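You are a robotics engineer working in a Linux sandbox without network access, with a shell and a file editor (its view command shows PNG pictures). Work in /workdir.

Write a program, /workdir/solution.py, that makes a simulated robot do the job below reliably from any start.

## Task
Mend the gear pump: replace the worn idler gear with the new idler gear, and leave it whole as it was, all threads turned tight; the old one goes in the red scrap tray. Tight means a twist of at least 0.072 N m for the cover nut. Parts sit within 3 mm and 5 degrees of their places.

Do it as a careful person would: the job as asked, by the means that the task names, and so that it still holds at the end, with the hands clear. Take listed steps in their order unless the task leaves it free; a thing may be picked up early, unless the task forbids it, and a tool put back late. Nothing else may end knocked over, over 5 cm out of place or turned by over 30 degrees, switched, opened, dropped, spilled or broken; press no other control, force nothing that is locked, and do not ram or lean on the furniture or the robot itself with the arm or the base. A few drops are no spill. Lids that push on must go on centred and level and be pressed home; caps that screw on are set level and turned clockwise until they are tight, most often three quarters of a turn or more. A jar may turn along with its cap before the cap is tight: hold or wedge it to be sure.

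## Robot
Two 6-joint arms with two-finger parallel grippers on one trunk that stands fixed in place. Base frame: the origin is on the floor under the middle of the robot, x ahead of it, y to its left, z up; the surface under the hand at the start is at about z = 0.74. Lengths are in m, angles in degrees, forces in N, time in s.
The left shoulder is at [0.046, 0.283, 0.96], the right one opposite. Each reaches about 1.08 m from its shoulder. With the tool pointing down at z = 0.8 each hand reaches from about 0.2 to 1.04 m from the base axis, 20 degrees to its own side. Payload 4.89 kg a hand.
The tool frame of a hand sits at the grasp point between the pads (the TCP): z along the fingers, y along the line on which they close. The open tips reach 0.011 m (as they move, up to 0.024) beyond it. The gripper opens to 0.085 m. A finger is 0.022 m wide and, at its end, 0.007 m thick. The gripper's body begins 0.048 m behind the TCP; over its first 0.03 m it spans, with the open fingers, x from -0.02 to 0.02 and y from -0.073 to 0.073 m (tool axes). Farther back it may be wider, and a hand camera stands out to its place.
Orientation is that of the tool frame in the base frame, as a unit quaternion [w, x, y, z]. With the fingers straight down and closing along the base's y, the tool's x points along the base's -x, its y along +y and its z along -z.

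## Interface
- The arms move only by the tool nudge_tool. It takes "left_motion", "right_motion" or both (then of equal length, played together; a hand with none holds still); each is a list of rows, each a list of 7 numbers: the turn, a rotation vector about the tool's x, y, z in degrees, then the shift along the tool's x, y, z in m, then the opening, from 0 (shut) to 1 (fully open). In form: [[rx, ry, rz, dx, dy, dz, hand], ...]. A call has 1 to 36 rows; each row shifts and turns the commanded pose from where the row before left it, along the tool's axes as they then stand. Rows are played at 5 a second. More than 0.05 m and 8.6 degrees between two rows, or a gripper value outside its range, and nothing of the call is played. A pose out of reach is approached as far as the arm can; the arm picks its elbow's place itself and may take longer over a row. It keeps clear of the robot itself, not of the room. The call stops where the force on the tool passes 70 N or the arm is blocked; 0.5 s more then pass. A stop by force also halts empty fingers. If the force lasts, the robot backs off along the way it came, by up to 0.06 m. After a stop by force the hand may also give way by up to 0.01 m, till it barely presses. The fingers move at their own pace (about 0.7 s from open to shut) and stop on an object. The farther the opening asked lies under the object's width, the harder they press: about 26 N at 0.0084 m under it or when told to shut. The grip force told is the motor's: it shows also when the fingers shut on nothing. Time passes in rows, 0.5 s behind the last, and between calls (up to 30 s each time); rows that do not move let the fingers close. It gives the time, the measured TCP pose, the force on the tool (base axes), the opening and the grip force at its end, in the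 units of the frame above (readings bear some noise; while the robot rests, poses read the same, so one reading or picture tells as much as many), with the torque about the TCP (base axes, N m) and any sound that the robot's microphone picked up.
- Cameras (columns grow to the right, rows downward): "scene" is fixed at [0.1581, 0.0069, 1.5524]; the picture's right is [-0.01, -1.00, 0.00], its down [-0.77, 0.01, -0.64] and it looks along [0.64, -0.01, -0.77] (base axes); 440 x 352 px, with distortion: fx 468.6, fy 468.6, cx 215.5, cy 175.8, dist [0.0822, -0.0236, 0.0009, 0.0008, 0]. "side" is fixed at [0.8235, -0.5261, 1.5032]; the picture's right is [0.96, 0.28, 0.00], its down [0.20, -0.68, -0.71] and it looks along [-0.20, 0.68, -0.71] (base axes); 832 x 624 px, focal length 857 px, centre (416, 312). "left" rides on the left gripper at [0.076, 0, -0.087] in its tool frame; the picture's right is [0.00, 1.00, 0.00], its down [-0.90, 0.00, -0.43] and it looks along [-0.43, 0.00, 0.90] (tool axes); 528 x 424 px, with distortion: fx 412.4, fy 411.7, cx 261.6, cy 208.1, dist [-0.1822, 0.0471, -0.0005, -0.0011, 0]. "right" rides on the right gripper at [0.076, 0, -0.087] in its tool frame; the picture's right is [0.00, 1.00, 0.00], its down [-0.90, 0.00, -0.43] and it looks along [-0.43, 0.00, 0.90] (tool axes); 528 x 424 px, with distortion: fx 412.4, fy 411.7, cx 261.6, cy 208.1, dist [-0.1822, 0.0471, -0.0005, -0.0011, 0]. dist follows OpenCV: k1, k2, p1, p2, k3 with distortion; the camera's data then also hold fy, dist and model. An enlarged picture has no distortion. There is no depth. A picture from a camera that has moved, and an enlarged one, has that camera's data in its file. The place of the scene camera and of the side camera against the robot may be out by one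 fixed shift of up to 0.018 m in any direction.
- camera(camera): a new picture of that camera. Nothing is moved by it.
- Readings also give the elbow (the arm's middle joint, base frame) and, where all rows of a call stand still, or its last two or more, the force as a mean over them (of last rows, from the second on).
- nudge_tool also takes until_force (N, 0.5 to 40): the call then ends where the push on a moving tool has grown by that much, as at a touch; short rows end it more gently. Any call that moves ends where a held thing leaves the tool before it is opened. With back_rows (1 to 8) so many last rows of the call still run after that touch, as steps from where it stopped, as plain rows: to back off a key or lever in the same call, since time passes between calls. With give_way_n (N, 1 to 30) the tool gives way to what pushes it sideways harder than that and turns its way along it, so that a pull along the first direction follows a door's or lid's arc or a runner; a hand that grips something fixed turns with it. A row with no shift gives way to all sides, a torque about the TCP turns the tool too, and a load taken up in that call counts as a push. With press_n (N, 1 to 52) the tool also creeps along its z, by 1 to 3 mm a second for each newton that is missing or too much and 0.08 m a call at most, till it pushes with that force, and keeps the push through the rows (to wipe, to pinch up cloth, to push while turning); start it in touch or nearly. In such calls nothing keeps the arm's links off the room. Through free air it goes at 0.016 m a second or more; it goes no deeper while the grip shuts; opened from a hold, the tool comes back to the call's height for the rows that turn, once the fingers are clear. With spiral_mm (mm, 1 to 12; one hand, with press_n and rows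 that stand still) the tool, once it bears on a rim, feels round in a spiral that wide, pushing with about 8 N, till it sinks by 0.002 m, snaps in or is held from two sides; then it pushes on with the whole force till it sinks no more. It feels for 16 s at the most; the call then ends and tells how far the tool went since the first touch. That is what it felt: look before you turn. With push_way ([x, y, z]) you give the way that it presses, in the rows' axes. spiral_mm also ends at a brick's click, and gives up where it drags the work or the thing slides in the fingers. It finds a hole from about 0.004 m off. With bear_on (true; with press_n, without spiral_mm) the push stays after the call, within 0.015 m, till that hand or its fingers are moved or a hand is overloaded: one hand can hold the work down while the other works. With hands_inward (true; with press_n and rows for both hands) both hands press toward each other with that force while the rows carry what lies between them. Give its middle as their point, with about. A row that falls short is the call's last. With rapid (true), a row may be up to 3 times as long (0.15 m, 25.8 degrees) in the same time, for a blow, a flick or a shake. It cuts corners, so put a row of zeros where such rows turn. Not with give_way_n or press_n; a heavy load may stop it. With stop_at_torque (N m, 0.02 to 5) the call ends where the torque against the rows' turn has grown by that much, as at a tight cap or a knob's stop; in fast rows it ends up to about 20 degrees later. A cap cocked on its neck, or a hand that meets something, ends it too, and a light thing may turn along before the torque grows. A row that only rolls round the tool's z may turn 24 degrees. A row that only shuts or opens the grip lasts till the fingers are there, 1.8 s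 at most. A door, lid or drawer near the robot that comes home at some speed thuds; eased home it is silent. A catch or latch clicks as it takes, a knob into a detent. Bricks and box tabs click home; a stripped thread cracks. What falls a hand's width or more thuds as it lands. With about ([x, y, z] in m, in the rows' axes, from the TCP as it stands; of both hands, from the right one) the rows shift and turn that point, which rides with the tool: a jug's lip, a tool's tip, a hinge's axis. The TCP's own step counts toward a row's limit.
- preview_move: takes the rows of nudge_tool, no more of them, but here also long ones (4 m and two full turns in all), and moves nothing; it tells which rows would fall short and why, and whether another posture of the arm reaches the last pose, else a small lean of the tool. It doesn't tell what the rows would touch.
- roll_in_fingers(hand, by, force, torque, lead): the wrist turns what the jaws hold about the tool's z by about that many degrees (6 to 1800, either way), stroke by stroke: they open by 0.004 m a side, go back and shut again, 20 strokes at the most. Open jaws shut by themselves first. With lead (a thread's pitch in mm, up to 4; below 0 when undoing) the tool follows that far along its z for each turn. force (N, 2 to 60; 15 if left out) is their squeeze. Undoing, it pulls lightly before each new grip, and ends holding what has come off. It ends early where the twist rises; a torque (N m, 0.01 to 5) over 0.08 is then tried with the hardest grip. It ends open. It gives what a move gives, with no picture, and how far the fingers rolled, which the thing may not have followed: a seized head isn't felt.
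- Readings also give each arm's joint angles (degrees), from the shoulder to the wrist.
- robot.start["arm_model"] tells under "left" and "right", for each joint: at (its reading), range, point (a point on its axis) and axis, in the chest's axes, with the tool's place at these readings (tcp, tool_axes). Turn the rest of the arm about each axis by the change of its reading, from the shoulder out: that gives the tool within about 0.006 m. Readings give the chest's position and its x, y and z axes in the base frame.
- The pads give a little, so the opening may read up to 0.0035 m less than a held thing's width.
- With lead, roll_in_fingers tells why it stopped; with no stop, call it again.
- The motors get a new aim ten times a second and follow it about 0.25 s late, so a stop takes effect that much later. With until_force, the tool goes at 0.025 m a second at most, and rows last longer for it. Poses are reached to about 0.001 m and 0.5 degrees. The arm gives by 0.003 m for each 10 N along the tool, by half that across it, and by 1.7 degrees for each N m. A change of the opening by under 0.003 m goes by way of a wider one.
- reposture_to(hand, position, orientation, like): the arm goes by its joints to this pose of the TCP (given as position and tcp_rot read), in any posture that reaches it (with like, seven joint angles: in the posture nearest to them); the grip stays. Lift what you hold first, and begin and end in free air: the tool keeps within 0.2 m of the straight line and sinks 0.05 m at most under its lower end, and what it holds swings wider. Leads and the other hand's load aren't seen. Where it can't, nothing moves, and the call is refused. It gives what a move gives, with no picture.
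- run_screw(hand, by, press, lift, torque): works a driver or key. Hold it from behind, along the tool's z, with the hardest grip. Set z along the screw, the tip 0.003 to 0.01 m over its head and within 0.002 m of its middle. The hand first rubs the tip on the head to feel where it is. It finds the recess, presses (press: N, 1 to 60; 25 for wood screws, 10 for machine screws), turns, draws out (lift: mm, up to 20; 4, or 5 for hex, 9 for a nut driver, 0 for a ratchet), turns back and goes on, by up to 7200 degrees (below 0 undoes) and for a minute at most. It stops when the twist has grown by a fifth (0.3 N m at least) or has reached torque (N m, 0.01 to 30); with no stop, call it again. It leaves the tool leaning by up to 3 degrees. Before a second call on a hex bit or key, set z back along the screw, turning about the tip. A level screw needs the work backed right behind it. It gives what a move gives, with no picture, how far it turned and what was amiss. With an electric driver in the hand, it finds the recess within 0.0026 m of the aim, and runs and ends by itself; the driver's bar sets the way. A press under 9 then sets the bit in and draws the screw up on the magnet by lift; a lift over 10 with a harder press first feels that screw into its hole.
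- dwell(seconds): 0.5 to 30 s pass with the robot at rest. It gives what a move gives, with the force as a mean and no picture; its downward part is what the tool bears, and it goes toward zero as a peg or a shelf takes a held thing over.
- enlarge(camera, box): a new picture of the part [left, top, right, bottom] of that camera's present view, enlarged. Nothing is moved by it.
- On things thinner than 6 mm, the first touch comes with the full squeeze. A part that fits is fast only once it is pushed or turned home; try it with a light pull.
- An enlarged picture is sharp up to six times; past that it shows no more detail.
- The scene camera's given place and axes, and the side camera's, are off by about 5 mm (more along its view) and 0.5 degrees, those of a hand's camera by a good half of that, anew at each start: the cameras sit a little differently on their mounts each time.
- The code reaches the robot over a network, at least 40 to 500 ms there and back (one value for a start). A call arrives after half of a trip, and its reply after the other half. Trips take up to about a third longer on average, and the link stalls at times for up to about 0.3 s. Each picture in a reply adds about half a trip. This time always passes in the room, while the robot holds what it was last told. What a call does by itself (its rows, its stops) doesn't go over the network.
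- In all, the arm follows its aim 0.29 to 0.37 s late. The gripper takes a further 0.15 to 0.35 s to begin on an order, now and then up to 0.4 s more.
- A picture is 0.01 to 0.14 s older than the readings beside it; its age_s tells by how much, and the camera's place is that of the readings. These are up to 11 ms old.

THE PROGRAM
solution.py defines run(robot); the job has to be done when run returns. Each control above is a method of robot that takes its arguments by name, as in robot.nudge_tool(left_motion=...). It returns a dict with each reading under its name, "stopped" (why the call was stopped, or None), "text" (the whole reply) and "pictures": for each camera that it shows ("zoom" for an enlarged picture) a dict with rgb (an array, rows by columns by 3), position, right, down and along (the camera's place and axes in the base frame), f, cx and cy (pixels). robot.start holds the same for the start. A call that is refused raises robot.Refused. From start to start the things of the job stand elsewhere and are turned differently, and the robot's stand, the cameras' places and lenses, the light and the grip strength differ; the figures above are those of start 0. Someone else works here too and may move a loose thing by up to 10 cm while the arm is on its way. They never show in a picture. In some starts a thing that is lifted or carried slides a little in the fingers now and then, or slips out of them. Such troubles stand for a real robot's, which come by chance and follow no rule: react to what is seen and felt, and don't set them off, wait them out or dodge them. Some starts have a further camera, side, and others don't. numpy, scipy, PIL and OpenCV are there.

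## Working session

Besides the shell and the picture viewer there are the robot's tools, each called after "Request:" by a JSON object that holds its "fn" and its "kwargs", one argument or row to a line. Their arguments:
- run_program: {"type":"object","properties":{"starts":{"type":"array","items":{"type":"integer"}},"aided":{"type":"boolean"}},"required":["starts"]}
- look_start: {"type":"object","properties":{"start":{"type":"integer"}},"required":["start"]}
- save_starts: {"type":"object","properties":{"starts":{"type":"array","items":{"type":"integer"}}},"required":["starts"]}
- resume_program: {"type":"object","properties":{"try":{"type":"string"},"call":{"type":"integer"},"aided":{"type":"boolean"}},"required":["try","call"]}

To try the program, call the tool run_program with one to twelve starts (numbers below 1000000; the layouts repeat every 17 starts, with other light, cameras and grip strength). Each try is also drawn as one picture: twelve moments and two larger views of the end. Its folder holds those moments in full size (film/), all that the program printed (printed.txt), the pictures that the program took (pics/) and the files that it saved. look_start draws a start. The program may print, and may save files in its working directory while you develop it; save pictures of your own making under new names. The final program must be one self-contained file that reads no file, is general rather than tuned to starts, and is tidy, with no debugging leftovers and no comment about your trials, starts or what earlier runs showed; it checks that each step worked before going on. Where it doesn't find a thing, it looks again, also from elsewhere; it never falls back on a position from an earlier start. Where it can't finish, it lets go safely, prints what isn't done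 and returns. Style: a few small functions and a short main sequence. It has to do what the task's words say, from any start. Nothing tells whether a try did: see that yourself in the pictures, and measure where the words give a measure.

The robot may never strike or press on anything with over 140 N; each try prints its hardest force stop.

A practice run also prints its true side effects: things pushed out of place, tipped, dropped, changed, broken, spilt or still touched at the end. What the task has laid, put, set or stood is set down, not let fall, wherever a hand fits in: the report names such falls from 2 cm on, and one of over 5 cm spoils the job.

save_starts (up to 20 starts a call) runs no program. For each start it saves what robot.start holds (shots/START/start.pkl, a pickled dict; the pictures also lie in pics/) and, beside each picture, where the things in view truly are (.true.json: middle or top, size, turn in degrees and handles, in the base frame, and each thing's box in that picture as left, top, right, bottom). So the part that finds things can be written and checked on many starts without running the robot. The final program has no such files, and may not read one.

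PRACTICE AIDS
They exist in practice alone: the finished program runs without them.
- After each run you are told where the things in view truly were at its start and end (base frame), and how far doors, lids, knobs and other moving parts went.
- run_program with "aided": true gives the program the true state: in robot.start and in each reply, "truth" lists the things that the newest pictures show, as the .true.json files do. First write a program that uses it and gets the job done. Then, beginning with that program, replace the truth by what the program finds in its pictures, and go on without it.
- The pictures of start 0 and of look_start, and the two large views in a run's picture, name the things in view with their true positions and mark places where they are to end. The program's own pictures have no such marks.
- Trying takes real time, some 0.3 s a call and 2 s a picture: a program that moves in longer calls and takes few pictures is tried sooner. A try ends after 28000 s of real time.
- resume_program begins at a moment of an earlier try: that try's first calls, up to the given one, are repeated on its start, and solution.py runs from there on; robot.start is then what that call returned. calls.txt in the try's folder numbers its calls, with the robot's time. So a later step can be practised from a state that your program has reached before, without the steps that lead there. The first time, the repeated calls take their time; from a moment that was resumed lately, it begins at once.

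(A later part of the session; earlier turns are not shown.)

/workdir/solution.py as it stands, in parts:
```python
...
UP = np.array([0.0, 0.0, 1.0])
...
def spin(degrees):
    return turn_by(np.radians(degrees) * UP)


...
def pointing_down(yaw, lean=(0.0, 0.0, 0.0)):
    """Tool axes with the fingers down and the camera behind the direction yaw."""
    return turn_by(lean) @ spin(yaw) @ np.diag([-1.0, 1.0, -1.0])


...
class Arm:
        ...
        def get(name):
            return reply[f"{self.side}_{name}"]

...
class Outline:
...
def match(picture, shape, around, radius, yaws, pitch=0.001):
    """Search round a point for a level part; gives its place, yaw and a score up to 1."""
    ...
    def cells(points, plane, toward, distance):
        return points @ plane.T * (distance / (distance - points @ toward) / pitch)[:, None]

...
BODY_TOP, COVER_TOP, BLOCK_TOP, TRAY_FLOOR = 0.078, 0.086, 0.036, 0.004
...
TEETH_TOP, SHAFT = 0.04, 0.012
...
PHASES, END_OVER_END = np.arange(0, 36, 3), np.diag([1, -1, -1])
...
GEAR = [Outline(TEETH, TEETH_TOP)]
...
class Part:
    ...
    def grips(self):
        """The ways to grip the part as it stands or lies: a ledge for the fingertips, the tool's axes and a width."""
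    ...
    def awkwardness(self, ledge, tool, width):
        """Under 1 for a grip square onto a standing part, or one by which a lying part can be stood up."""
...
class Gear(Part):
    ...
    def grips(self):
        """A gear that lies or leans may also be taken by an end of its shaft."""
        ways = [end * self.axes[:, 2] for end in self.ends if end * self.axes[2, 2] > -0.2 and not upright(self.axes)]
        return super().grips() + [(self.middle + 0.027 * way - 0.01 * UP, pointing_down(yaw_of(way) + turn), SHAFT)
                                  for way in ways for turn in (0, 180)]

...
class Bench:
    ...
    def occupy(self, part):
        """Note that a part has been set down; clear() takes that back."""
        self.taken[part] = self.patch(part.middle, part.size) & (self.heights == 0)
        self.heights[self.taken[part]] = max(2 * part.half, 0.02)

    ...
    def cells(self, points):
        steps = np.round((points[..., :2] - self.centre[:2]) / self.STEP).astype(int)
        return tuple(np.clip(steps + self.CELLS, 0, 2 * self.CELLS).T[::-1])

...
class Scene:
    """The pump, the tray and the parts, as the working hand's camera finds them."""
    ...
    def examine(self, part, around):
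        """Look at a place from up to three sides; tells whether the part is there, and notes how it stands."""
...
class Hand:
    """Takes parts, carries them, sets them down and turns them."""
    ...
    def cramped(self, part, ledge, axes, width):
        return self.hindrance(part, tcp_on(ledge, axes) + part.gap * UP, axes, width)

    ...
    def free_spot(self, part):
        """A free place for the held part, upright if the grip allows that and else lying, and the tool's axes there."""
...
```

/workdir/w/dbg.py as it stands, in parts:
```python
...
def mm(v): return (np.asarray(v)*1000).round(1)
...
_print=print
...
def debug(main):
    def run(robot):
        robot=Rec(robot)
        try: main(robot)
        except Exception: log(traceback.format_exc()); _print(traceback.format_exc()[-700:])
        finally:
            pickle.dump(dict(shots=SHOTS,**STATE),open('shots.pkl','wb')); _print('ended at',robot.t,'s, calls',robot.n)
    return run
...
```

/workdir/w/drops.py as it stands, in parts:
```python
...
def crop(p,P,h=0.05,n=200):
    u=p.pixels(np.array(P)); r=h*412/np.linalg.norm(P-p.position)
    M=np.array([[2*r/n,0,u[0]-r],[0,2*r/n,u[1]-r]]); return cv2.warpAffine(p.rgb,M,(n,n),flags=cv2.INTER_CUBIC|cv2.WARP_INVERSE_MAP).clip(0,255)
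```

View /workdir/w/m.png

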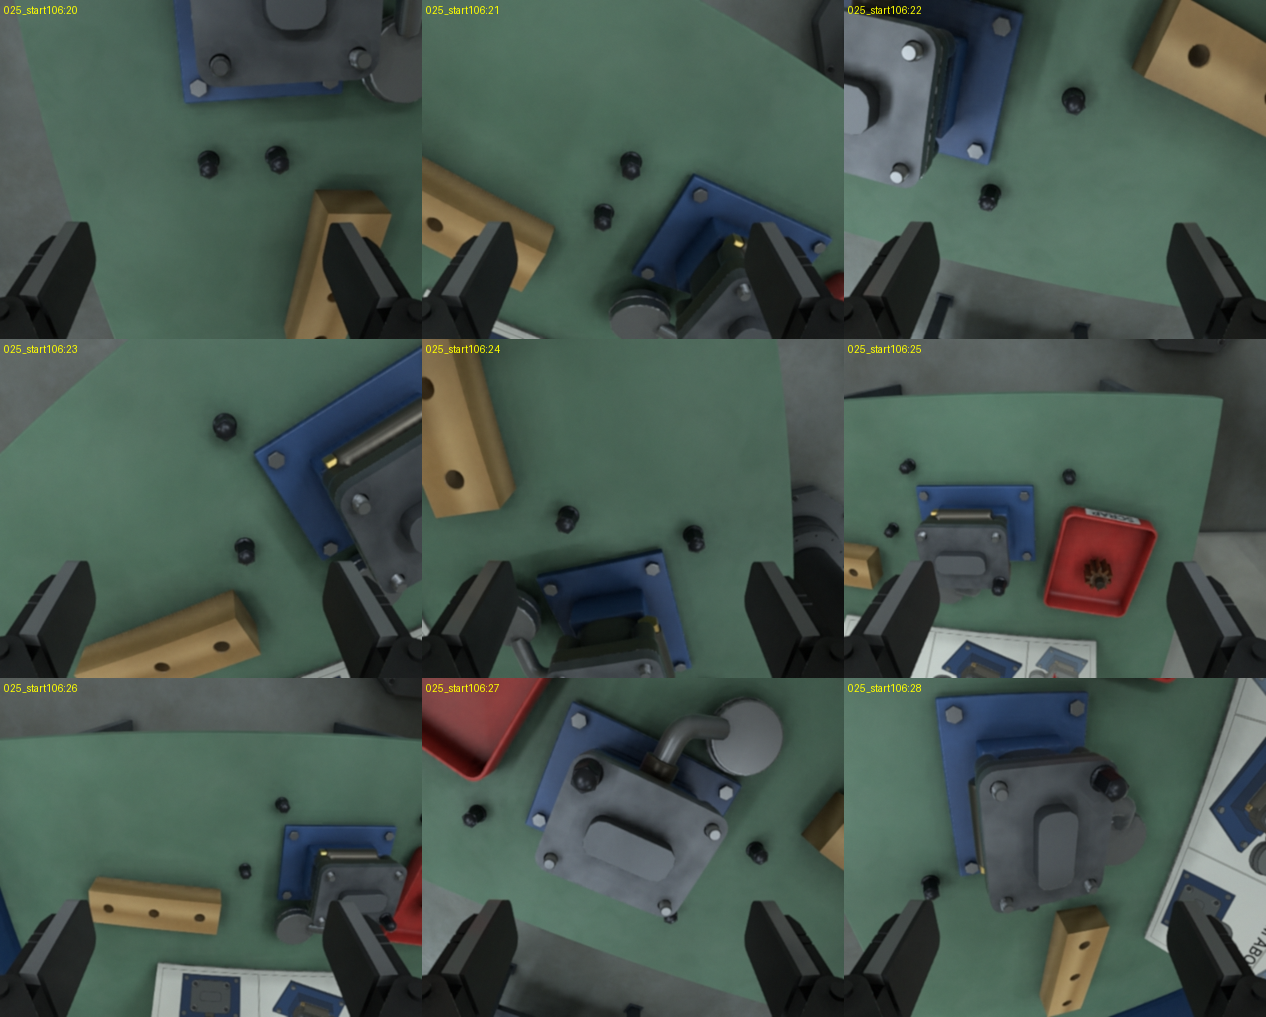

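```bash
cd /workdir && cat > w/dry.py <<'EOF'

_fit = fit
SH = []
def fit(pictures, shape, guesses, spread):
    out = _fit(pictures, shape, guesses, spread); SH.append(round(float(out[2]), 2)); return out
def run2(robot):
    scene = Scene(robot); hand = Hand(scene); T = {}
    def note():
        for t in robot.last + list(robot.start.get('truth') or []):
            if 'centre' in t: T.setdefault(t['name'], np.array(t['centre']))
    note(); sh = SH[:]
    foot, _, score = max((match(wide, GEAR, scene.pump + (BLOCK_TOP - SHAFT) * UP, 0.35, PHASES[::2]) for wide in scene.first[:2]), key=lambda m: m[2])
    new = scene.new; new.middle = foot + new.half * UP; ok = scene.examine(new, new.middle); note()
    grip = min(new.grips(), key=lambda g: new.awkwardness(*g) + hand.cramped(new, *g))
    out = []
    for part in scene.nuts + [scene.cover]:
        g = min(part.grips(), key=lambda g: part.awkwardness(*g))
        tool = g[1] if part is scene.cover else pointing_down(part.yaw)
        if part is not scene.cover: part.axes = spin(part.yaw)
        hand.held, hand.grasp = np.array([0, 0, 0.016 if part is not scene.cover else 0.027]), part.axes.T @ tool
        scene.eye.arm.position = part.middle.copy(); scene.eye.arm.width = part.width
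        spot, _ = hand.free_spot(part); scene.bench.occupy(part); out.append(int(scene.bench.inland[scene.bench.cells(spot)] * 1000))
    _print('shares', sh, 'pump', mm(scene.pump + 0.087 * UP - T['pump cover']), 'tray', mm(scene.tray - T['red scrap tray'])[:2], 'gear', round(float(score), 2), ok, SH[-1], mm(new.middle - T['new idler gear']), 'cramp', round(float(hand.cramped(new, *grip)), 1), 'inland', out)
run = debug(run2)
EOF
cat src/*.py w/dbg.py w/dry.py > solution.py
```

```text
(no output)
```

Request:
{"fn": "run_program", "kwargs": {
  "starts": [109,501,502,503,504,505,506,507,508,509,510,511],
  "aided": true
}}

```text
start 109: the program ran to its end; ended at 39 s after 21 calls; force stops 0; side effects: none; picture: runs/027_start109/film.png
truly, at the start (base frame, m): new idler gear middle [0.685, -0.27, 0.79], turned -42.0 degrees; pump cover middle [0.659, -0.076, 0.827], turned -45.0 degrees; cover nut middle [0.61, -0.069, 0.836], turned -45.0 degrees; cover nut middle [0.652, -0.027, 0.836], turned -45.0 degrees; cover nut middle [0.666, -0.126, 0.836], turned -45.0 degrees; cover nut middle [0.709, -0.083, 0.836], turned -45.0 degrees; scrap top [0.521, 0.028, 0.744], turned -59.0 degrees; red scrap tray middle [0.521, 0.028, 0.755], turned -59.0 degrees; gear block middle [0.729, -0.31, 0.758], turned -42.0 degrees
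truly, at the end (base frame, m): new idler gear middle [0.685, -0.27, 0.79], turned -42.0 degrees; pump cover middle [0.659, -0.076, 0.827], turned -45.0 degrees; cover nut middle [0.61, -0.069, 0.836], turned -45.0 degrees; cover nut middle [0.652, -0.027, 0.836], turned -45.0 degrees; cover nut middle [0.666, -0.126, 0.836], turned -45.0 degrees; cover nut middle [0.709, -0.083, 0.836], turned -45.0 degrees; scrap top [0.521, 0.028, 0.744], turned -59.0 degrees; gear block middle [0.729, -0.31, 0.758], turned -42.0 degrees; leaflet middle [0.92, -0.019, 0.873], turned -45.0 degrees; red scrap tray middle [0.521, 0.028, 0.755], turned -59.0 degrees
shares [0.64, 0.64, 0.64, 0.64] pump [-0.1 -0.4  0.3] tray [ 2.1 -6.5] gear 0.69 True 0.94 [-0.5 -0.4  0.3] cramp 0.0 inland [200, 138, 141, 197, 214]
ended at 39.0 s, calls 21

start 501: the program ran to its end; ended at 44 s after 21 calls; force stops 0; side effects: none; picture: runs/027_start501/film.png
truly, at the start (base frame, m): new idler gear middle [0.822, -0.097, 0.79], turned -64.0 degrees; pump cover middle [0.765, 0.03, 0.827], turned -45.0 degrees; cover nut middle [0.716, 0.037, 0.836], turned -45.0 degrees; cover nut middle [0.758, 0.079, 0.836], turned -45.0 degrees; cover nut middle [0.772, -0.02, 0.836], turned -45.0 degrees; cover nut middle [0.815, 0.023, 0.836], turned -45.0 degrees; scrap top [0.606, 0.157, 0.744], turned -45.0 degrees; leaflet middle [0.914, 0.236, 0.873], turned -64.0 degrees; red scrap tray middle [0.606, 0.157, 0.755], turned -45.0 degrees; gear block middle [0.848, -0.151, 0.758], turned -64.0 degrees
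truly, at the end (base frame, m): new idler gear middle [0.822, -0.097, 0.79], turned -64.0 degrees; pump cover middle [0.765, 0.03, 0.827], turned -45.0 degrees; cover nut middle [0.716, 0.037, 0.836], turned -45.0 degrees; cover nut middle [0.758, 0.079, 0.836], turned -45.0 degrees; cover nut middle [0.772, -0.02, 0.836], turned -45.0 degrees; cover nut middle [0.815, 0.023, 0.836], turned -45.0 degrees; scrap top [0.606, 0.157, 0.744], turned -45.0 degrees; gear block middle [0.848, -0.151, 0.758], turned -64.0 degrees; leaflet middle [0.914, 0.236, 0.873], turned -64.0 degrees; red scrap tray middle [0.606, 0.157, 0.755], turned -45.0 degrees
shares [0.63, 0.63, 0.63, 0.63] pump [-0.1 -0.4  0.8] tray [-1.  -4.1] gear 0.57 True 0.93 [-0.3 -0.3  1.1] cramp 0.0 inland [181, 138, 62, 189, 65]
ended at 43.6 s, calls 21

start 502: the program ran to its end; ended at 42 s after 21 calls; force stops 0; side effects: none; picture: runs/027_start502/film.png
truly, at the start (base frame, m): new idler gear middle [0.726, 0.498, 0.79], turned -25.0 degrees; pump cover middle [0.57, 0.362, 0.827], turned 0.0 degrees; cover nut middle [0.53, 0.332, 0.836], turned 0.0 degrees; cover nut middle [0.53, 0.392, 0.836], turned 0.0 degrees; cover nut middle [0.61, 0.332, 0.836], turned 0.0 degrees; cover nut middle [0.61, 0.392, 0.836], turned 0.0 degrees; scrap top [0.39, 0.418, 0.744], turned 13.0 degrees; red scrap tray middle [0.39, 0.418, 0.755], turned 13.0 degrees; leaflet middle [0.517, 0.675, 0.873], turned -2.0 degrees
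truly, at the end (base frame, m): new idler gear middle [0.726, 0.498, 0.79], turned -25.0 degrees; pump cover middle [0.57, 0.362, 0.827], turned 0.0 degrees; cover nut middle [0.53, 0.332, 0.836], turned 0.0 degrees; cover nut middle [0.53, 0.392, 0.836], turned 0.0 degrees; cover nut middle [0.61, 0.332, 0.836], turned 0.0 degrees; cover nut middle [0.61, 0.392, 0.836], turned 0.0 degrees; scrap top [0.39, 0.418, 0.744], turned 13.0 degrees; gear block middle [0.78, 0.472, 0.758], turned -25.0 degrees; leaflet middle [0.517, 0.675, 0.873], turned -2.0 degrees; red scrap tray middle [0.39, 0.418, 0.755], turned 13.0 degrees
shares [0.67, 0.67, 0.67, 0.68] pump [-0.2 -0.2  0.9] tray [ 7.9 -6.9] gear 0.52 True 0.94 [ 0.1 -0.4  0.2] cramp 0.0 inland [216, 120, 136, 226, 148]
ended at 41.4 s, calls 21

start 503: the program ran to its end; ended at 40 s after 21 calls; force stops 0; side effects: none; picture: runs/027_start503/film.png
truly, at the start (base frame, m): new idler gear middle [0.922, -0.076, 0.79], turned -72.0 degrees; pump cover middle [0.694, -0.041, 0.827], turned -45.0 degrees; cover nut middle [0.645, -0.034, 0.836], turned -45.0 degrees; cover nut middle [0.687, 0.009, 0.836], turned -45.0 degrees; cover nut middle [0.701, -0.09, 0.836], turned -45.0 degrees; cover nut middle [0.744, -0.048, 0.836], turned -45.0 degrees; scrap top [0.632, 0.134, 0.744], turned -36.0 degrees; red scrap tray middle [0.632, 0.134, 0.755], turned -36.0 degrees; leaflet middle [0.898, 0.188, 0.873], turned -47.0 degrees
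truly, at the end (base frame, m): new idler gear middle [0.922, -0.076, 0.79], turned -72.0 degrees; pump cover middle [0.694, -0.041, 0.827], turned -45.0 degrees; cover nut middle [0.645, -0.034, 0.836], turned -45.0 degrees; cover nut middle [0.687, 0.009, 0.836], turned -45.0 degrees; cover nut middle [0.701, -0.09, 0.836], turned -45.0 degrees; cover nut middle [0.744, -0.048, 0.836], turned -45.0 degrees; scrap top [0.632, 0.134, 0.744], turned -36.0 degrees; gear block middle [0.94, -0.133, 0.758], turned -72.0 degrees; leaflet middle [0.898, 0.188, 0.873], turned -47.0 degrees; red scrap tray middle [0.632, 0.134, 0.755], turned -36.0 degrees
shares [0.65, 0.65, 0.65, 0.65] pump [0.4 0.1 0.3] tray [-0.7 -8.7] gear 0.52 True 0.92 [-0.  -0.3  0.3] cramp 0.0 inland [200, 132, 138, 217, 152]
ended at 40.1 s, calls 21

start 504: the program ran to its end; ended at 51 s after 21 calls; force stops 0; side effects: none; picture: runs/027_start504/film.png
truly, at the start (base frame, m): new idler gear middle [0.766, 0.465, 0.79], turned 23.0 degrees; pump cover middle [0.62, 0.512, 0.827], turned 0.0 degrees; cover nut middle [0.58, 0.482, 0.836], turned 0.0 degrees; cover nut middle [0.58, 0.542, 0.836], turned 0.0 degrees; cover nut middle [0.66, 0.482, 0.836], turned 0.0 degrees; cover nut middle [0.66, 0.542, 0.836], turned 0.0 degrees; scrap top [0.422, 0.465, 0.744], turned 6.0 degrees; red scrap tray middle [0.422, 0.465, 0.755], turned 6.0 degrees
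truly, at the end (base frame, m): new idler gear middle [0.766, 0.465, 0.79], turned 23.0 degrees; pump cover middle [0.62, 0.512, 0.827], turned 0.0 degrees; cover nut middle [0.58, 0.482, 0.836], turned 0.0 degrees; cover nut middle [0.58, 0.542, 0.836], turned 0.0 degrees; cover nut middle [0.66, 0.482, 0.836], turned 0.0 degrees; cover nut middle [0.66, 0.542, 0.836], turned 0.0 degrees; scrap top [0.422, 0.465, 0.744], turned 6.0 degrees; gear block middle [0.821, 0.488, 0.758], turned 23.0 degrees; leaflet middle [0.749, 0.79, 0.873], turned 11.0 degrees; red scrap tray middle [0.422, 0.465, 0.755], turned 6.0 degrees
shares [0.63, 0.63, 0.63, 0.63] pump [-0.1 -0.1  0.1] tray [ 1.7 -2.8] gear 0.72 True 0.93 [-0.4 -0.5  0.2] cramp 0.0 inland [208, 140, 248, 192, 248]
ended at 49.9 s, calls 21

start 505: the program ran to its end; ended at 44 s after 21 calls; force stops 0; side effects: none; picture: runs/027_start505/film.png
truly, at the start (base frame, m): new idler gear middle [0.812, 0.427, 0.79], turned 23.0 degrees; pump cover middle [0.62, 0.362, 0.827], turned 0.0 degrees; cover nut middle [0.58, 0.332, 0.836], turned 0.0 degrees; cover nut middle [0.58, 0.392, 0.836], turned 0.0 degrees; cover nut middle [0.66, 0.332, 0.836], turned 0.0 degrees; cover nut middle [0.66, 0.392, 0.836], turned 0.0 degrees; scrap top [0.45, 0.382, 0.744], turned 6.0 degrees; leaflet middle [0.724, 0.674, 0.873], turned -3.0 degrees; red scrap tray middle [0.45, 0.382, 0.755], turned 6.0 degrees
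truly, at the end (base frame, m): new idler gear middle [0.812, 0.427, 0.79], turned 23.0 degrees; pump cover middle [0.62, 0.362, 0.827], turned 0.0 degrees; cover nut middle [0.58, 0.332, 0.836], turned 0.0 degrees; cover nut middle [0.58, 0.392, 0.836], turned 0.0 degrees; cover nut middle [0.66, 0.332, 0.836], turned 0.0 degrees; cover nut middle [0.66, 0.392, 0.836], turned 0.0 degrees; scrap top [0.45, 0.382, 0.744], turned 6.0 degrees; gear block middle [0.868, 0.45, 0.758], turned 23.0 degrees; leaflet middle [0.724, 0.674, 0.873], turned -3.0 degrees; red scrap tray middle [0.45, 0.382, 0.755], turned 6.0 degrees
shares [0.67, 0.67, 0.67, 0.67] pump [-0.  -0.2  0.6] tray [ 8.1 -4.9] gear 0.57 True 0.94 [0.2 0.  0.1] cramp 0.0 inland [216, 228, 136, 196, 136]
ended at 43.1 s, calls 21

start 506: the program ran to its end; ended at 43 s after 21 calls; force stops 0; side effects: none; picture: runs/027_start506/film.png
truly, at the start (base frame, m): new idler gear middle [0.785, 0.491, 0.79], turned -5.0 degrees; pump cover middle [0.62, 0.462, 0.827], turned 0.0 degrees; cover nut middle [0.58, 0.432, 0.836], turned 0.0 degrees; cover nut middle [0.58, 0.492, 0.836], turned 0.0 degrees; cover nut middle [0.66, 0.432, 0.836], turned 0.0 degrees; cover nut middle [0.66, 0.492, 0.836], turned 0.0 degrees; scrap top [0.411, 0.469, 0.744], turned -8.0 degrees; leaflet middle [0.604, 0.768, 0.873], turned -5.0 degrees; red scrap tray middle [0.411, 0.469, 0.755], turned -8.0 degrees
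truly, at the end (base frame, m): new idler gear middle [0.785, 0.491, 0.79], turned -5.0 degrees; pump cover middle [0.62, 0.462, 0.827], turned 0.0 degrees; cover nut middle [0.58, 0.432, 0.836], turned 0.0 degrees; cover nut middle [0.58, 0.492, 0.836], turned 0.0 degrees; cover nut middle [0.66, 0.432, 0.836], turned 0.0 degrees; cover nut middle [0.66, 0.492, 0.836], turned 0.0 degrees; scrap top [0.411, 0.469, 0.744], turned -8.0 degrees; gear block middle [0.845, 0.486, 0.758], turned -5.0 degrees; leaflet middle [0.604, 0.768, 0.873], turned -5.0 degrees; red scrap tray middle [0.411, 0.469, 0.755], turned -8.0 degrees
shares [0.64, 0.64, 0.64, 0.64] pump [ 0.  -0.1  0.2] tray [ 2.3 -3.6] gear 0.63 True 0.89 [ 0.6  0.4 -0. ] cramp 0.0 inland [256, 136, 128, 236, 220]
ended at 42.5 s, calls 21

start 507: the program ran to its end; ended at 45 s after 21 calls; force stops 0; side effects: none; picture: runs/027_start507/film.png
truly, at the start (base frame, m): new idler gear middle [0.768, 0.472, 0.79], turned -6.0 degrees; pump cover middle [0.62, 0.412, 0.827], turned 0.0 degrees; cover nut middle [0.58, 0.382, 0.836], turned 0.0 degrees; cover nut middle [0.58, 0.442, 0.836], turned 0.0 degrees; cover nut middle [0.66, 0.382, 0.836], turned 0.0 degrees; cover nut middle [0.66, 0.442, 0.836], turned 0.0 degrees; scrap top [0.454, 0.399, 0.744], turned 0.0 degrees; leaflet middle [0.586, 0.664, 0.873], turned -9.0 degrees; red scrap tray middle [0.454, 0.399, 0.755], turned 0.0 degrees
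truly, at the end (base frame, m): new idler gear middle [0.768, 0.472, 0.79], turned -6.0 degrees; pump cover middle [0.62, 0.412, 0.827], turned 0.0 degrees; cover nut middle [0.58, 0.382, 0.836], turned 0.0 degrees; cover nut middle [0.58, 0.442, 0.836], turned 0.0 degrees; cover nut middle [0.66, 0.382, 0.836], turned 0.0 degrees; cover nut middle [0.66, 0.442, 0.836], turned 0.0 degrees; scrap top [0.454, 0.399, 0.744], turned 0.0 degrees; gear block middle [0.828, 0.466, 0.758], turned -6.0 degrees; leaflet middle [0.586, 0.664, 0.873], turned -9.0 degrees; red scrap tray middle [0.454, 0.399, 0.755], turned 0.0 degrees
shares [0.66, 0.66, 0.66, 0.66] pump [ 0.1 -0.1 -0.2] tray [ 7.5 -4. ] gear 0.56 True 0.93 [ 0.1  0.2 -0.5] cramp 0.0 inland [164, 72, 112, 144, 116]
ended at 44.5 s, calls 21

start 508: the program ran to its end; ended at 45 s after 21 calls; force stops 0; side effects: none; picture: runs/027_start508/film.png
truly, at the start (base frame, m): new idler gear middle [0.763, 0.402, 0.79], turned -17.0 degrees; pump cover middle [0.57, 0.412, 0.827], turned 0.0 degrees; cover nut middle [0.53, 0.382, 0.836], turned 0.0 degrees; cover nut middle [0.53, 0.442, 0.836], turned 0.0 degrees; cover nut middle [0.61, 0.382, 0.836], turned 0.0 degrees; cover nut middle [0.61, 0.442, 0.836], turned 0.0 degrees; scrap top [0.398, 0.412, 0.744], turned -9.0 degrees; leaflet middle [0.591, 0.646, 0.873], turned -3.0 degrees; red scrap tray middle [0.398, 0.412, 0.755], turned -9.0 degrees
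truly, at the end (base frame, m): new idler gear middle [0.763, 0.402, 0.79], turned -17.0 degrees; pump cover middle [0.57, 0.412, 0.827], turned 0.0 degrees; cover nut middle [0.53, 0.382, 0.836], turned 0.0 degrees; cover nut middle [0.53, 0.442, 0.836], turned 0.0 degrees; cover nut middle [0.61, 0.382, 0.836], turned 0.0 degrees; cover nut middle [0.61, 0.442, 0.836], turned 0.0 degrees; scrap top [0.398, 0.412, 0.744], turned -9.0 degrees; gear block middle [0.82, 0.385, 0.758], turned -17.0 degrees; leaflet middle [0.591, 0.646, 0.873], turned -3.0 degrees; red scrap tray middle [0.398, 0.412, 0.755], turned -9.0 degrees
shares [0.66, 0.66, 0.66, 0.66] pump [ 0.1 -0.1  0.2] tray [ 6.8 -4.4] gear 0.61 True 0.93 [-0.   0.2  0.3] cramp 0.0 inland [204, 72, 100, 236, 252]
ended at 44.8 s, calls 21

start 509: the program ran to its end; ended at 39 s after 21 calls; force stops 0; side effects: none; picture: runs/027_start509/film.png
truly, at the start (base frame, m): new idler gear middle [0.828, -0.121, 0.79], turned -78.0 degrees; pump cover middle [0.694, -0.041, 0.827], turned -45.0 degrees; cover nut middle [0.645, -0.034, 0.836], turned -45.0 degrees; cover nut middle [0.687, 0.009, 0.836], turned -45.0 degrees; cover nut middle [0.701, -0.09, 0.836], turned -45.0 degrees; cover nut middle [0.744, -0.048, 0.836], turned -45.0 degrees; scrap top [0.554, 0.081, 0.744], turned -28.0 degrees; red scrap tray middle [0.554, 0.081, 0.755], turned -28.0 degrees; gear block middle [0.84, -0.18, 0.758], turned -78.0 degrees
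truly, at the end (base frame, m): new idler gear middle [0.828, -0.121, 0.79], turned -78.0 degrees; pump cover middle [0.694, -0.041, 0.827], turned -45.0 degrees; cover nut middle [0.645, -0.034, 0.836], turned -45.0 degrees; cover nut middle [0.687, 0.009, 0.836], turned -45.0 degrees; cover nut middle [0.701, -0.09, 0.836], turned -45.0 degrees; cover nut middle [0.744, -0.048, 0.836], turned -45.0 degrees; scrap top [0.554, 0.081, 0.744], turned -28.0 degrees; gear block middle [0.84, -0.18, 0.758], turned -78.0 degrees; leaflet middle [0.961, 0.077, 0.873], turned -59.0 degrees; red scrap tray middle [0.554, 0.081, 0.755], turned -28.0 degrees
shares [0.62, 0.62, 0.62, 0.63] pump [0.3 0.  0.4] tray [-1.5 -3.7] gear 0.65 True 0.94 [-0.3 -0.4  0. ] cramp 0.0 inland [132, 223, 67, 189, 65]
ended at 38.5 s, calls 21

start 510: the program ran to its end; ended at 38 s after 21 calls; force stops 0; side effects: none; picture: runs/027_start510/film.png
truly, at the start (base frame, m): new idler gear middle [0.834, -0.089, 0.79], turned -29.0 degrees; pump cover middle [0.694, -0.041, 0.827], turned -45.0 degrees; cover nut middle [0.645, -0.034, 0.836], turned -45.0 degrees; cover nut middle [0.687, 0.009, 0.836], turned -45.0 degrees; cover nut middle [0.701, -0.09, 0.836], turned -45.0 degrees; cover nut middle [0.744, -0.048, 0.836], turned -45.0 degrees; scrap top [0.593, 0.113, 0.744], turned -72.0 degrees; red scrap tray middle [0.593, 0.113, 0.755], turned -72.0 degrees; leaflet middle [0.925, 0.156, 0.873], turned -47.0 degrees
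truly, at the end (base frame, m): new idler gear middle [0.834, -0.089, 0.79], turned -29.0 degrees; pump cover middle [0.694, -0.041, 0.827], turned -45.0 degrees; cover nut middle [0.645, -0.034, 0.836], turned -45.0 degrees; cover nut middle [0.687, 0.009, 0.836], turned -45.0 degrees; cover nut middle [0.701, -0.09, 0.836], turned -45.0 degrees; cover nut middle [0.744, -0.048, 0.836], turned -45.0 degrees; scrap top [0.593, 0.113, 0.744], turned -72.0 degrees; gear block middle [0.886, -0.118, 0.758], turned -29.0 degrees; leaflet middle [0.925, 0.156, 0.873], turned -47.0 degrees; red scrap tray middle [0.593, 0.113, 0.755], turned -72.0 degrees
shares [0.57, 0.57, 0.57, 0.58] pump [0.3 0.  0.6] tray [ 1.  -8.8] gear 0.53 True 0.91 [-0.4  0.2  0.2] cramp 0.0 inland [144, 132, 141, 195, 155]
ended at 37.5 s, calls 21

start 511: the program ran to its end; ended at 39 s after 21 calls; force stops 0; side effects: none; picture: runs/027_start511/film.png
truly, at the start (base frame, m): new idler gear middle [0.837, -0.071, 0.79], turned -43.0 degrees; pump cover middle [0.73, -0.006, 0.827], turned -45.0 degrees; cover nut middle [0.68, 0.002, 0.836], turned -45.0 degrees; cover nut middle [0.723, 0.044, 0.836], turned -45.0 degrees; cover nut middle [0.737, -0.055, 0.836], turned -45.0 degrees; cover nut middle [0.779, -0.013, 0.836], turned -45.0 degrees; scrap top [0.59, 0.103, 0.744], turned -24.0 degrees; red scrap tray middle [0.59, 0.103, 0.755], turned -24.0 degrees; gear block middle [0.881, -0.112, 0.758], turned -43.0 degrees
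truly, at the end (base frame, m): new idler gear middle [0.837, -0.071, 0.79], turned -43.0 degrees; pump cover middle [0.73, -0.006, 0.827], turned -45.0 degrees; cover nut middle [0.68, 0.002, 0.836], turned -45.0 degrees; cover nut middle [0.723, 0.044, 0.836], turned -45.0 degrees; cover nut middle [0.737, -0.055, 0.836], turned -45.0 degrees; cover nut middle [0.779, -0.013, 0.836], turned -45.0 degrees; scrap top [0.59, 0.103, 0.744], turned -24.0 degrees; gear block middle [0.881, -0.112, 0.758], turned -43.0 degrees; leaflet middle [0.972, 0.121, 0.873], turned -48.0 degrees; red scrap tray middle [0.59, 0.103, 0.755], turned -24.0 degrees
shares [0.67, 0.67, 0.67, 0.67] pump [-0.2  0.4  0.2] tray [-1.7 -4.1] gear 0.57 True 0.91 [-0.7 -0.1 -0.4] cramp 0.0 inland [127, 197, 130, 195, 56]
ended at 38.9 s, calls 21
```

```bash
cd /workdir && rm -rf w/src_v7 && cp -r src w/src_v7 && cat src/*.py > solution.py && awk 'length>120{print FILENAME": "FNR": "length}' solution.py; python w/smoke.py 3 2>&1 | tail -3 | head -1
```

```text
The pump is mended.
```

Request:
{"fn": "run_program", "kwargs": {
  "starts": [112,113,114,115,116,117,118,119,120,121,122,123]
}}

```text
start 112: the program ran to its end; ended at 1297 s after 507 calls; force stops 0; side effects: none; picture: runs/028_start112/film.png
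truly, at the start (base frame, m): new idler gear middle [0.922, -0.076, 0.79], turned -72.0 degrees; pump cover middle [0.694, -0.041, 0.827], turned -45.0 degrees; cover nut middle [0.645, -0.034, 0.836], turned -45.0 degrees; cover nut middle [0.687, 0.009, 0.836], turned -45.0 degrees; cover nut middle [0.701, -0.09, 0.836], turned -45.0 degrees; cover nut middle [0.744, -0.048, 0.836], turned -45.0 degrees; scrap top [0.632, 0.134, 0.744], turned -36.0 degrees; red scrap tray middle [0.632, 0.134, 0.755], turned -36.0 degrees; leaflet middle [0.898, 0.188, 0.873], turned -47.0 degrees
truly, at the end (base frame, m): new idler gear middle [0.706, -0.052, 0.804], turned -104.0 degrees; pump cover middle [0.695, -0.041, 0.827], turned -45.0 degrees; cover nut middle [0.645, -0.034, 0.836], turned 24.0 degrees; cover nut middle [0.687, 0.009, 0.836], turned -155.0 degrees; cover nut middle [0.701, -0.09, 0.836], turned -161.0 degrees; cover nut middle [0.744, -0.048, 0.836], turned -159.0 degrees; worn idler gear middle [0.63, 0.129, 0.765], turned -49.0 degrees; scrap top [0.632, 0.134, 0.744], turned -36.0 degrees; red scrap tray middle [0.632, 0.134, 0.755], turned -36.0 degrees; leaflet middle [0.898, 0.188, 0.873], turned -47.0 degrees
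scrap, the worn gear: it slipped out of the fingers
screw_on, nut 2: the fingers did not shut on it
The pump is mended.

start 113: the program ran to its end; ended at 978 s after 406 calls; force stops 0; side effects: none; picture: runs/028_start113/film.png
truly, at the start (base frame, m): new idler gear middle [0.766, 0.465, 0.79], turned 23.0 degrees; pump cover middle [0.62, 0.512, 0.827], turned 0.0 degrees; cover nut middle [0.58, 0.482, 0.836], turned 0.0 degrees; cover nut middle [0.58, 0.542, 0.836], turned 0.0 degrees; cover nut middle [0.66, 0.482, 0.836], turned 0.0 degrees; cover nut middle [0.66, 0.542, 0.836], turned 0.0 degrees; scrap top [0.422, 0.465, 0.744], turned 6.0 degrees; red scrap tray middle [0.422, 0.465, 0.755], turned 6.0 degrees
truly, at the end (base frame, m): new idler gear middle [0.636, 0.512, 0.804], turned 18.0 degrees; pump cover middle [0.62, 0.512, 0.827], turned 0.0 degrees; cover nut middle [0.58, 0.482, 0.836], turned -157.0 degrees; cover nut middle [0.58, 0.542, 0.836], turned -147.0 degrees; cover nut middle [0.66, 0.482, 0.836], turned -99.0 degrees; cover nut middle [0.66, 0.542, 0.836], turned -151.0 degrees; worn idler gear middle [0.421, 0.47, 0.77], turned 18.0 degrees; scrap top [0.422, 0.465, 0.744], turned 6.0 degrees; red scrap tray middle [0.422, 0.465, 0.755], turned 6.0 degrees
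The pump is mended.

start 114: the program ran to its end; ended at 1129 s after 449 calls; force stops 0; side effects: none; picture: runs/028_start114/film.png
truly, at the start (base frame, m): new idler gear middle [0.812, 0.427, 0.79], turned 23.0 degrees; pump cover middle [0.62, 0.362, 0.827], turned 0.0 degrees; cover nut middle [0.58, 0.332, 0.836], turned 0.0 degrees; cover nut middle [0.58, 0.392, 0.836], turned 0.0 degrees; cover nut middle [0.66, 0.332, 0.836], turned 0.0 degrees; cover nut middle [0.66, 0.392, 0.836], turned 0.0 degrees; scrap top [0.45, 0.382, 0.744], turned 6.0 degrees; leaflet middle [0.724, 0.674, 0.873], turned -3.0 degrees; red scrap tray middle [0.45, 0.382, 0.755], turned 6.0 degrees
truly, at the end (base frame, m): new idler gear middle [0.636, 0.362, 0.804], turned 18.0 degrees; pump cover middle [0.621, 0.362, 0.827], turned 0.0 degrees; cover nut middle [0.58, 0.332, 0.836], turned -110.0 degrees; cover nut middle [0.58, 0.392, 0.836], turned -165.0 degrees; cover nut middle [0.66, 0.332, 0.836], turned -112.0 degrees; cover nut middle [0.66, 0.392, 0.836], turned -165.0 degrees; worn idler gear middle [0.447, 0.388, 0.77], turned 18.0 degrees; scrap top [0.45, 0.382, 0.744], turned 6.0 degrees; red scrap tray middle [0.45, 0.382, 0.755], turned 6.0 degrees
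screw_on, nut 3: the fingers did not shut on it
The pump is mended.

start 115: the program ran to its end; ended at 1006 s after 425 calls; force stops 0; side effects: none; picture: runs/028_start115/film.png
truly, at the start (base frame, m): new idler gear middle [0.785, 0.491, 0.79], turned -5.0 degrees; pump cover middle [0.62, 0.462, 0.827], turned 0.0 degrees; cover nut middle [0.58, 0.432, 0.836], turned 0.0 degrees; cover nut middle [0.58, 0.492, 0.836], turned 0.0 degrees; cover nut middle [0.66, 0.432, 0.836], turned 0.0 degrees; cover nut middle [0.66, 0.492, 0.836], turned 0.0 degrees; scrap top [0.411, 0.469, 0.744], turned -8.0 degrees; red scrap tray middle [0.411, 0.469, 0.755], turned -8.0 degrees; leaflet middle [0.604, 0.768, 0.873], turned -5.0 degrees
truly, at the end (base frame, m): new idler gear middle [0.635, 0.462, 0.804], turned -18.0 degrees; pump cover middle [0.619, 0.462, 0.827], turned 0.0 degrees; cover nut middle [0.58, 0.432, 0.836], turned -162.0 degrees; cover nut middle [0.58, 0.492, 0.836], turned -158.0 degrees; cover nut middle [0.66, 0.432, 0.836], turned -161.0 degrees; cover nut middle [0.66, 0.492, 0.836], turned -158.0 degrees; worn idler gear middle [0.408, 0.475, 0.77], turned 18.0 degrees; scrap top [0.411, 0.469, 0.744], turned -8.0 degrees; red scrap tray middle [0.411, 0.469, 0.755], turned -8.0 degrees; leaflet middle [0.604, 0.768, 0.873], turned -5.0 degrees
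The pump is mended.

start 116: the program ran to its end; ended at 1212 s after 469 calls; force stops 0; side effects: none; picture: runs/028_start116/film.png
truly, at the start (base frame, m): new idler gear middle [0.768, 0.472, 0.79], turned -6.0 degrees; pump cover middle [0.62, 0.412, 0.827], turned 0.0 degrees; cover nut middle [0.58, 0.382, 0.836], turned 0.0 degrees; cover nut middle [0.58, 0.442, 0.836], turned 0.0 degrees; cover nut middle [0.66, 0.382, 0.836], turned 0.0 degrees; cover nut middle [0.66, 0.442, 0.836], turned 0.0 degrees; scrap top [0.454, 0.399, 0.744], turned 0.0 degrees; leaflet middle [0.585, 0.664, 0.873], turned -9.0 degrees; red scrap tray middle [0.454, 0.399, 0.755], turned 0.0 degrees
truly, at the end (base frame, m): new idler gear middle [0.636, 0.412, 0.804], turned -18.0 degrees; pump cover middle [0.62, 0.411, 0.827], turned 0.0 degrees; cover nut middle [0.58, 0.382, 0.836], turned -168.0 degrees; cover nut middle [0.58, 0.442, 0.836], turned -160.0 degrees; cover nut middle [0.66, 0.382, 0.836], turned -108.0 degrees; cover nut middle [0.66, 0.442, 0.836], turned -43.0 degrees; worn idler gear middle [0.453, 0.404, 0.77], turned 18.0 degrees; scrap top [0.454, 0.399, 0.744], turned 0.0 degrees; red scrap tray middle [0.454, 0.399, 0.755], turned 0.0 degrees; leaflet middle [0.585, 0.664, 0.873], turned -9.0 degrees
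take_off, the cover: it slipped out of the fingers
take_off, the cover: it slipped out of the fingers
put_in, the cover: it slipped out of the fingers
screw_on, nut 1: it slipped out of the fingers
The pump is mended.

start 117: the program ran to its end; ended at 1103 s after 444 calls; force stops 0; side effects: none; picture: runs/028_start117/film.png
truly, at the start (base frame, m): new idler gear middle [0.763, 0.402, 0.79], turned -17.0 degrees; pump cover middle [0.57, 0.412, 0.827], turned 0.0 degrees; cover nut middle [0.53, 0.382, 0.836], turned 0.0 degrees; cover nut middle [0.53, 0.442, 0.836], turned 0.0 degrees; cover nut middle [0.61, 0.382, 0.836], turned 0.0 degrees; cover nut middle [0.61, 0.442, 0.836], turned 0.0 degrees; scrap top [0.398, 0.412, 0.744], turned -9.0 degrees; red scrap tray middle [0.398, 0.412, 0.755], turned -9.0 degrees; leaflet middle [0.591, 0.646, 0.873], turned -3.0 degrees
truly, at the end (base frame, m): new idler gear middle [0.586, 0.412, 0.804], turned -18.0 degrees; pump cover middle [0.569, 0.412, 0.827], turned 0.0 degrees; cover nut middle [0.53, 0.382, 0.836], turned -165.0 degrees; cover nut middle [0.53, 0.442, 0.836], turned -160.0 degrees; cover nut middle [0.61, 0.382, 0.836], turned -168.0 degrees; cover nut middle [0.61, 0.442, 0.836], turned -161.0 degrees; worn idler gear middle [0.397, 0.413, 0.77], turned 18.0 degrees; scrap top [0.398, 0.412, 0.744], turned -9.0 degrees; red scrap tray middle [0.398, 0.412, 0.755], turned -9.0 degrees; leaflet middle [0.591, 0.646, 0.873], turned -3.0 degrees
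screw_on, nut 3: the fingers did not shut on it
The pump is mended.

start 118: the program ran to its end; ended at 1022 s after 416 calls; force stops 0; side effects: none; picture: runs/028_start118/film.png
truly, at the start (base frame, m): new idler gear middle [0.827, -0.121, 0.79], turned -78.0 degrees; pump cover middle [0.694, -0.041, 0.827], turned -45.0 degrees; cover nut middle [0.645, -0.034, 0.836], turned -45.0 degrees; cover nut middle [0.687, 0.008, 0.836], turned -45.0 degrees; cover nut middle [0.701, -0.091, 0.836], turned -45.0 degrees; cover nut middle [0.744, -0.048, 0.836], turned -45.0 degrees; scrap top [0.554, 0.081, 0.744], turned -28.0 degrees; red scrap tray middle [0.554, 0.081, 0.755], turned -28.0 degrees
truly, at the end (base frame, m): new idler gear middle [0.706, -0.052, 0.804], turned -64.0 degrees; pump cover middle [0.695, -0.041, 0.827], turned -45.0 degrees; cover nut middle [0.645, -0.034, 0.836], turned -155.0 degrees; cover nut middle [0.687, 0.008, 0.836], turned -154.0 degrees; cover nut middle [0.701, -0.091, 0.836], turned -158.0 degrees; cover nut middle [0.744, -0.048, 0.836], turned -157.0 degrees; worn idler gear middle [0.554, 0.081, 0.77], turned -27.0 degrees; scrap top [0.554, 0.081, 0.744], turned -28.0 degrees; red scrap tray middle [0.554, 0.081, 0.755], turned -28.0 degrees
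The pump is mended.

start 119: the program ran to its end; ended at 1484 s after 602 calls; force stops 0; side effects: none; picture: runs/028_start119/film.png
truly, at the start (base frame, m): new idler gear middle [0.834, -0.089, 0.79], turned -29.0 degrees; pump cover middle [0.694, -0.041, 0.827], turned -45.0 degrees; cover nut middle [0.645, -0.034, 0.836], turned -45.0 degrees; cover nut middle [0.687, 0.008, 0.836], turned -45.0 degrees; cover nut middle [0.701, -0.091, 0.836], turned -45.0 degrees; cover nut middle [0.744, -0.048, 0.836], turned -45.0 degrees; scrap top [0.593, 0.112, 0.744], turned -72.0 degrees; red scrap tray middle [0.593, 0.112, 0.755], turned -72.0 degrees; leaflet middle [0.925, 0.156, 0.873], turned -47.0 degrees
truly, at the end (base frame, m): new idler gear middle [0.705, -0.052, 0.804], turned -58.0 degrees; pump cover middle [0.694, -0.041, 0.827], turned -45.0 degrees; cover nut middle [0.645, -0.034, 0.836], turned 24.0 degrees; cover nut middle [0.687, 0.008, 0.836], turned -153.0 degrees; cover nut middle [0.701, -0.091, 0.836], turned -160.0 degrees; cover nut middle [0.744, -0.048, 0.836], turned -37.0 degrees; worn idler gear middle [0.593, 0.114, 0.77], turned -27.0 degrees; scrap top [0.593, 0.112, 0.744], turned -72.0 degrees; red scrap tray middle [0.593, 0.112, 0.755], turned -72.0 degrees; leaflet middle [0.925, 0.156, 0.873], turned -47.0 degrees
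screw_on, nut 2: the fingers did not shut on it
screw_on, nut 1: it slipped out of the fingers
screw_on, nut 1: it slipped out of the fingers
The pump is mended.

start 120: the program ran to its end; ended at 1032 s after 412 calls; force stops 0; side effects: none; picture: runs/028_start120/film.png
truly, at the start (base frame, m): new idler gear middle [0.837, -0.071, 0.79], turned -43.0 degrees; pump cover middle [0.73, -0.006, 0.827], turned -45.0 degrees; cover nut middle [0.68, 0.001, 0.836], turned -45.0 degrees; cover nut middle [0.723, 0.044, 0.836], turned -45.0 degrees; cover nut middle [0.737, -0.055, 0.836], turned -45.0 degrees; cover nut middle [0.779, -0.013, 0.836], turned -45.0 degrees; scrap top [0.59, 0.103, 0.744], turned -24.0 degrees; red scrap tray middle [0.59, 0.103, 0.755], turned -24.0 degrees; leaflet middle [0.972, 0.121, 0.873], turned -48.0 degrees
truly, at the end (base frame, m): new idler gear middle [0.741, -0.017, 0.804], turned -61.0 degrees; pump cover middle [0.729, -0.006, 0.827], turned -45.0 degrees; cover nut middle [0.68, 0.001, 0.836], turned -155.0 degrees; cover nut middle [0.723, 0.044, 0.836], turned 149.0 degrees; cover nut middle [0.737, -0.055, 0.836], turned -159.0 degrees; cover nut middle [0.779, -0.013, 0.836], turned 23.0 degrees; worn idler gear middle [0.593, 0.109, 0.77], turned -27.0 degrees; scrap top [0.59, 0.103, 0.744], turned -24.0 degrees; red scrap tray middle [0.59, 0.103, 0.755], turned -24.0 degrees; gear block middle [0.881, -0.112, 0.758], turned -43.0 degrees; leaflet middle [0.972, 0.121, 0.873], turned -48.0 degrees
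The pump is mended.

start 121: the program ran to its end; ended at 1058 s after 410 calls; force stops 0; side effects: none; picture: runs/028_start121/film.png
truly, at the start (base frame, m): new idler gear middle [0.643, 0.511, 0.79], turned -10.0 degrees; pump cover middle [0.62, 0.362, 0.827], turned 0.0 degrees; cover nut middle [0.58, 0.332, 0.836], turned 0.0 degrees; cover nut middle [0.58, 0.392, 0.836], turned 0.0 degrees; cover nut middle [0.66, 0.332, 0.836], turned 0.0 degrees; cover nut middle [0.66, 0.392, 0.836], turned 0.0 degrees; scrap top [0.463, 0.351, 0.744], turned -4.0 degrees; leaflet middle [0.655, 0.666, 0.873], turned 4.0 degrees; red scrap tray middle [0.463, 0.351, 0.755], turned -4.0 degrees; gear block middle [0.702, 0.5, 0.758], turned -10.0 degrees
truly, at the end (base frame, m): new idler gear middle [0.635, 0.362, 0.804], turned -91.0 degrees; pump cover middle [0.62, 0.362, 0.827], turned 0.0 degrees; cover nut middle [0.58, 0.332, 0.836], turned 129.0 degrees; cover nut middle [0.58, 0.392, 0.836], turned -164.0 degrees; cover nut middle [0.66, 0.332, 0.836], turned -115.0 degrees; cover nut middle [0.66, 0.392, 0.836], turned -167.0 degrees; worn idler gear middle [0.462, 0.351, 0.77], turned 18.0 degrees; scrap top [0.463, 0.351, 0.744], turned -4.0 degrees; red scrap tray middle [0.463, 0.351, 0.755], turned -4.0 degrees; gear block middle [0.702, 0.5, 0.758], turned -10.0 degrees; leaflet middle [0.655, 0.666, 0.873], turned 4.0 degrees
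The pump is mended.

start 122: the program ran to its end; ended at 1083 s after 392 calls; force stops 0; side effects: none; picture: runs/028_start122/film.png
truly, at the start (base frame, m): new idler gear middle [0.715, 0.524, 0.79], turned -25.0 degrees; pump cover middle [0.57, 0.412, 0.827], turned 0.0 degrees; cover nut middle [0.53, 0.382, 0.836], turned 0.0 degrees; cover nut middle [0.53, 0.442, 0.836], turned 0.0 degrees; cover nut middle [0.61, 0.382, 0.836], turned 0.0 degrees; cover nut middle [0.61, 0.442, 0.836], turned 0.0 degrees; scrap top [0.409, 0.381, 0.744], turned 27.0 degrees; leaflet middle [0.532, 0.681, 0.873], turned 3.0 degrees; red scrap tray middle [0.409, 0.381, 0.755], turned 27.0 degrees
truly, at the end (base frame, m): new idler gear middle [0.586, 0.412, 0.804], turned -162.0 degrees; pump cover middle [0.571, 0.412, 0.827], turned 0.0 degrees; cover nut middle [0.53, 0.382, 0.836], turned -165.0 degrees; cover nut middle [0.53, 0.442, 0.836], turned -157.0 degrees; cover nut middle [0.61, 0.382, 0.836], turned -166.0 degrees; cover nut middle [0.61, 0.442, 0.836], turned -160.0 degrees; worn idler gear middle [0.402, 0.388, 0.77], turned 18.0 degrees; scrap top [0.409, 0.381, 0.744], turned 27.0 degrees; red scrap tray middle [0.409, 0.381, 0.755], turned 27.0 degrees; leaflet middle [0.532, 0.681, 0.873], turned 3.0 degrees
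The pump is mended.

start 123: the program ran to its end; ended at 944 s after 399 calls; force stops 0; side effects: none; picture: runs/028_start123/film.png
truly, at the start (base frame, m): new idler gear middle [0.867, -0.124, 0.79], turned -51.0 degrees; pump cover middle [0.694, -0.041, 0.827], turned -45.0 degrees; cover nut middle [0.645, -0.034, 0.836], turned -45.0 degrees; cover nut middle [0.687, 0.009, 0.836], turned -45.0 degrees; cover nut middle [0.701, -0.09, 0.836], turned -45.0 degrees; cover nut middle [0.744, -0.048, 0.836], turned -45.0 degrees; scrap top [0.621, 0.11, 0.744], turned -57.0 degrees; red scrap tray middle [0.621, 0.11, 0.755], turned -57.0 degrees; leaflet middle [0.936, 0.131, 0.873], turned -50.0 degrees
truly, at the end (base frame, m): new idler gear middle [0.706, -0.052, 0.804], turned -28.0 degrees; pump cover middle [0.695, -0.041, 0.827], turned -45.0 degrees; cover nut middle [0.645, -0.034, 0.836], turned -157.0 degrees; cover nut middle [0.687, 0.009, 0.836], turned -155.0 degrees; cover nut middle [0.701, -0.09, 0.836], turned -161.0 degrees; cover nut middle [0.744, -0.048, 0.836], turned -155.0 degrees; worn idler gear middle [0.621, 0.11, 0.77], turned -27.0 degrees; scrap top [0.621, 0.11, 0.744], turned -57.0 degrees; red scrap tray middle [0.621, 0.11, 0.755], turned -57.0 degrees; leaflet middle [0.936, 0.131, 0.873], turned -50.0 degrees
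The pump is mended.
```

```bash
cd /workdir && ls runs/028_start112/film | tr '\n' ' ' && python - <<'EOF'
from PIL import Image,ImageDraw
M=Image.new('RGB',(4*400,3*320))
for i,n in enumerate(range(112,124)):
    im=Image.open(f'/workdir/runs/028_start{n}/film.png').convert('RGB').crop((70,600,570,1000)).resize((400,320))
    ImageDraw.Draw(im).text((4,4),str(n),fill='white'); M.paste(im,(400*(i%4),320*(i//4)))
M.save('/workdir/w/m.png')
import glob,os
M=Image.new('RGB',(4*396,3*318))
for i,n in enumerate(range(112,124)):
    fs=sorted(glob.glob(f'/workdir/runs/028_start{n}/pics/*.png'),key=lambda f:int(os.path.basename(f).split('_')[0]))
    im=Image.open(fs[-2]).convert('RGB').resize((396,318)); ImageDraw.Draw(im).text((4,4),str(n),fill='yellow'); M.paste(im,(396*(i%4),318*(i//4)))
M.save('/workdir/w/m2.png')
EOF
```

```text
00_0s.png 01_44s.png 02_89s.png 03_147s.png 04_212s.png 05_306s.png 06_430s.png 07_595s.png 08_784s.png 09_978s.png 10_1148s.png 11_1297s.png 
```

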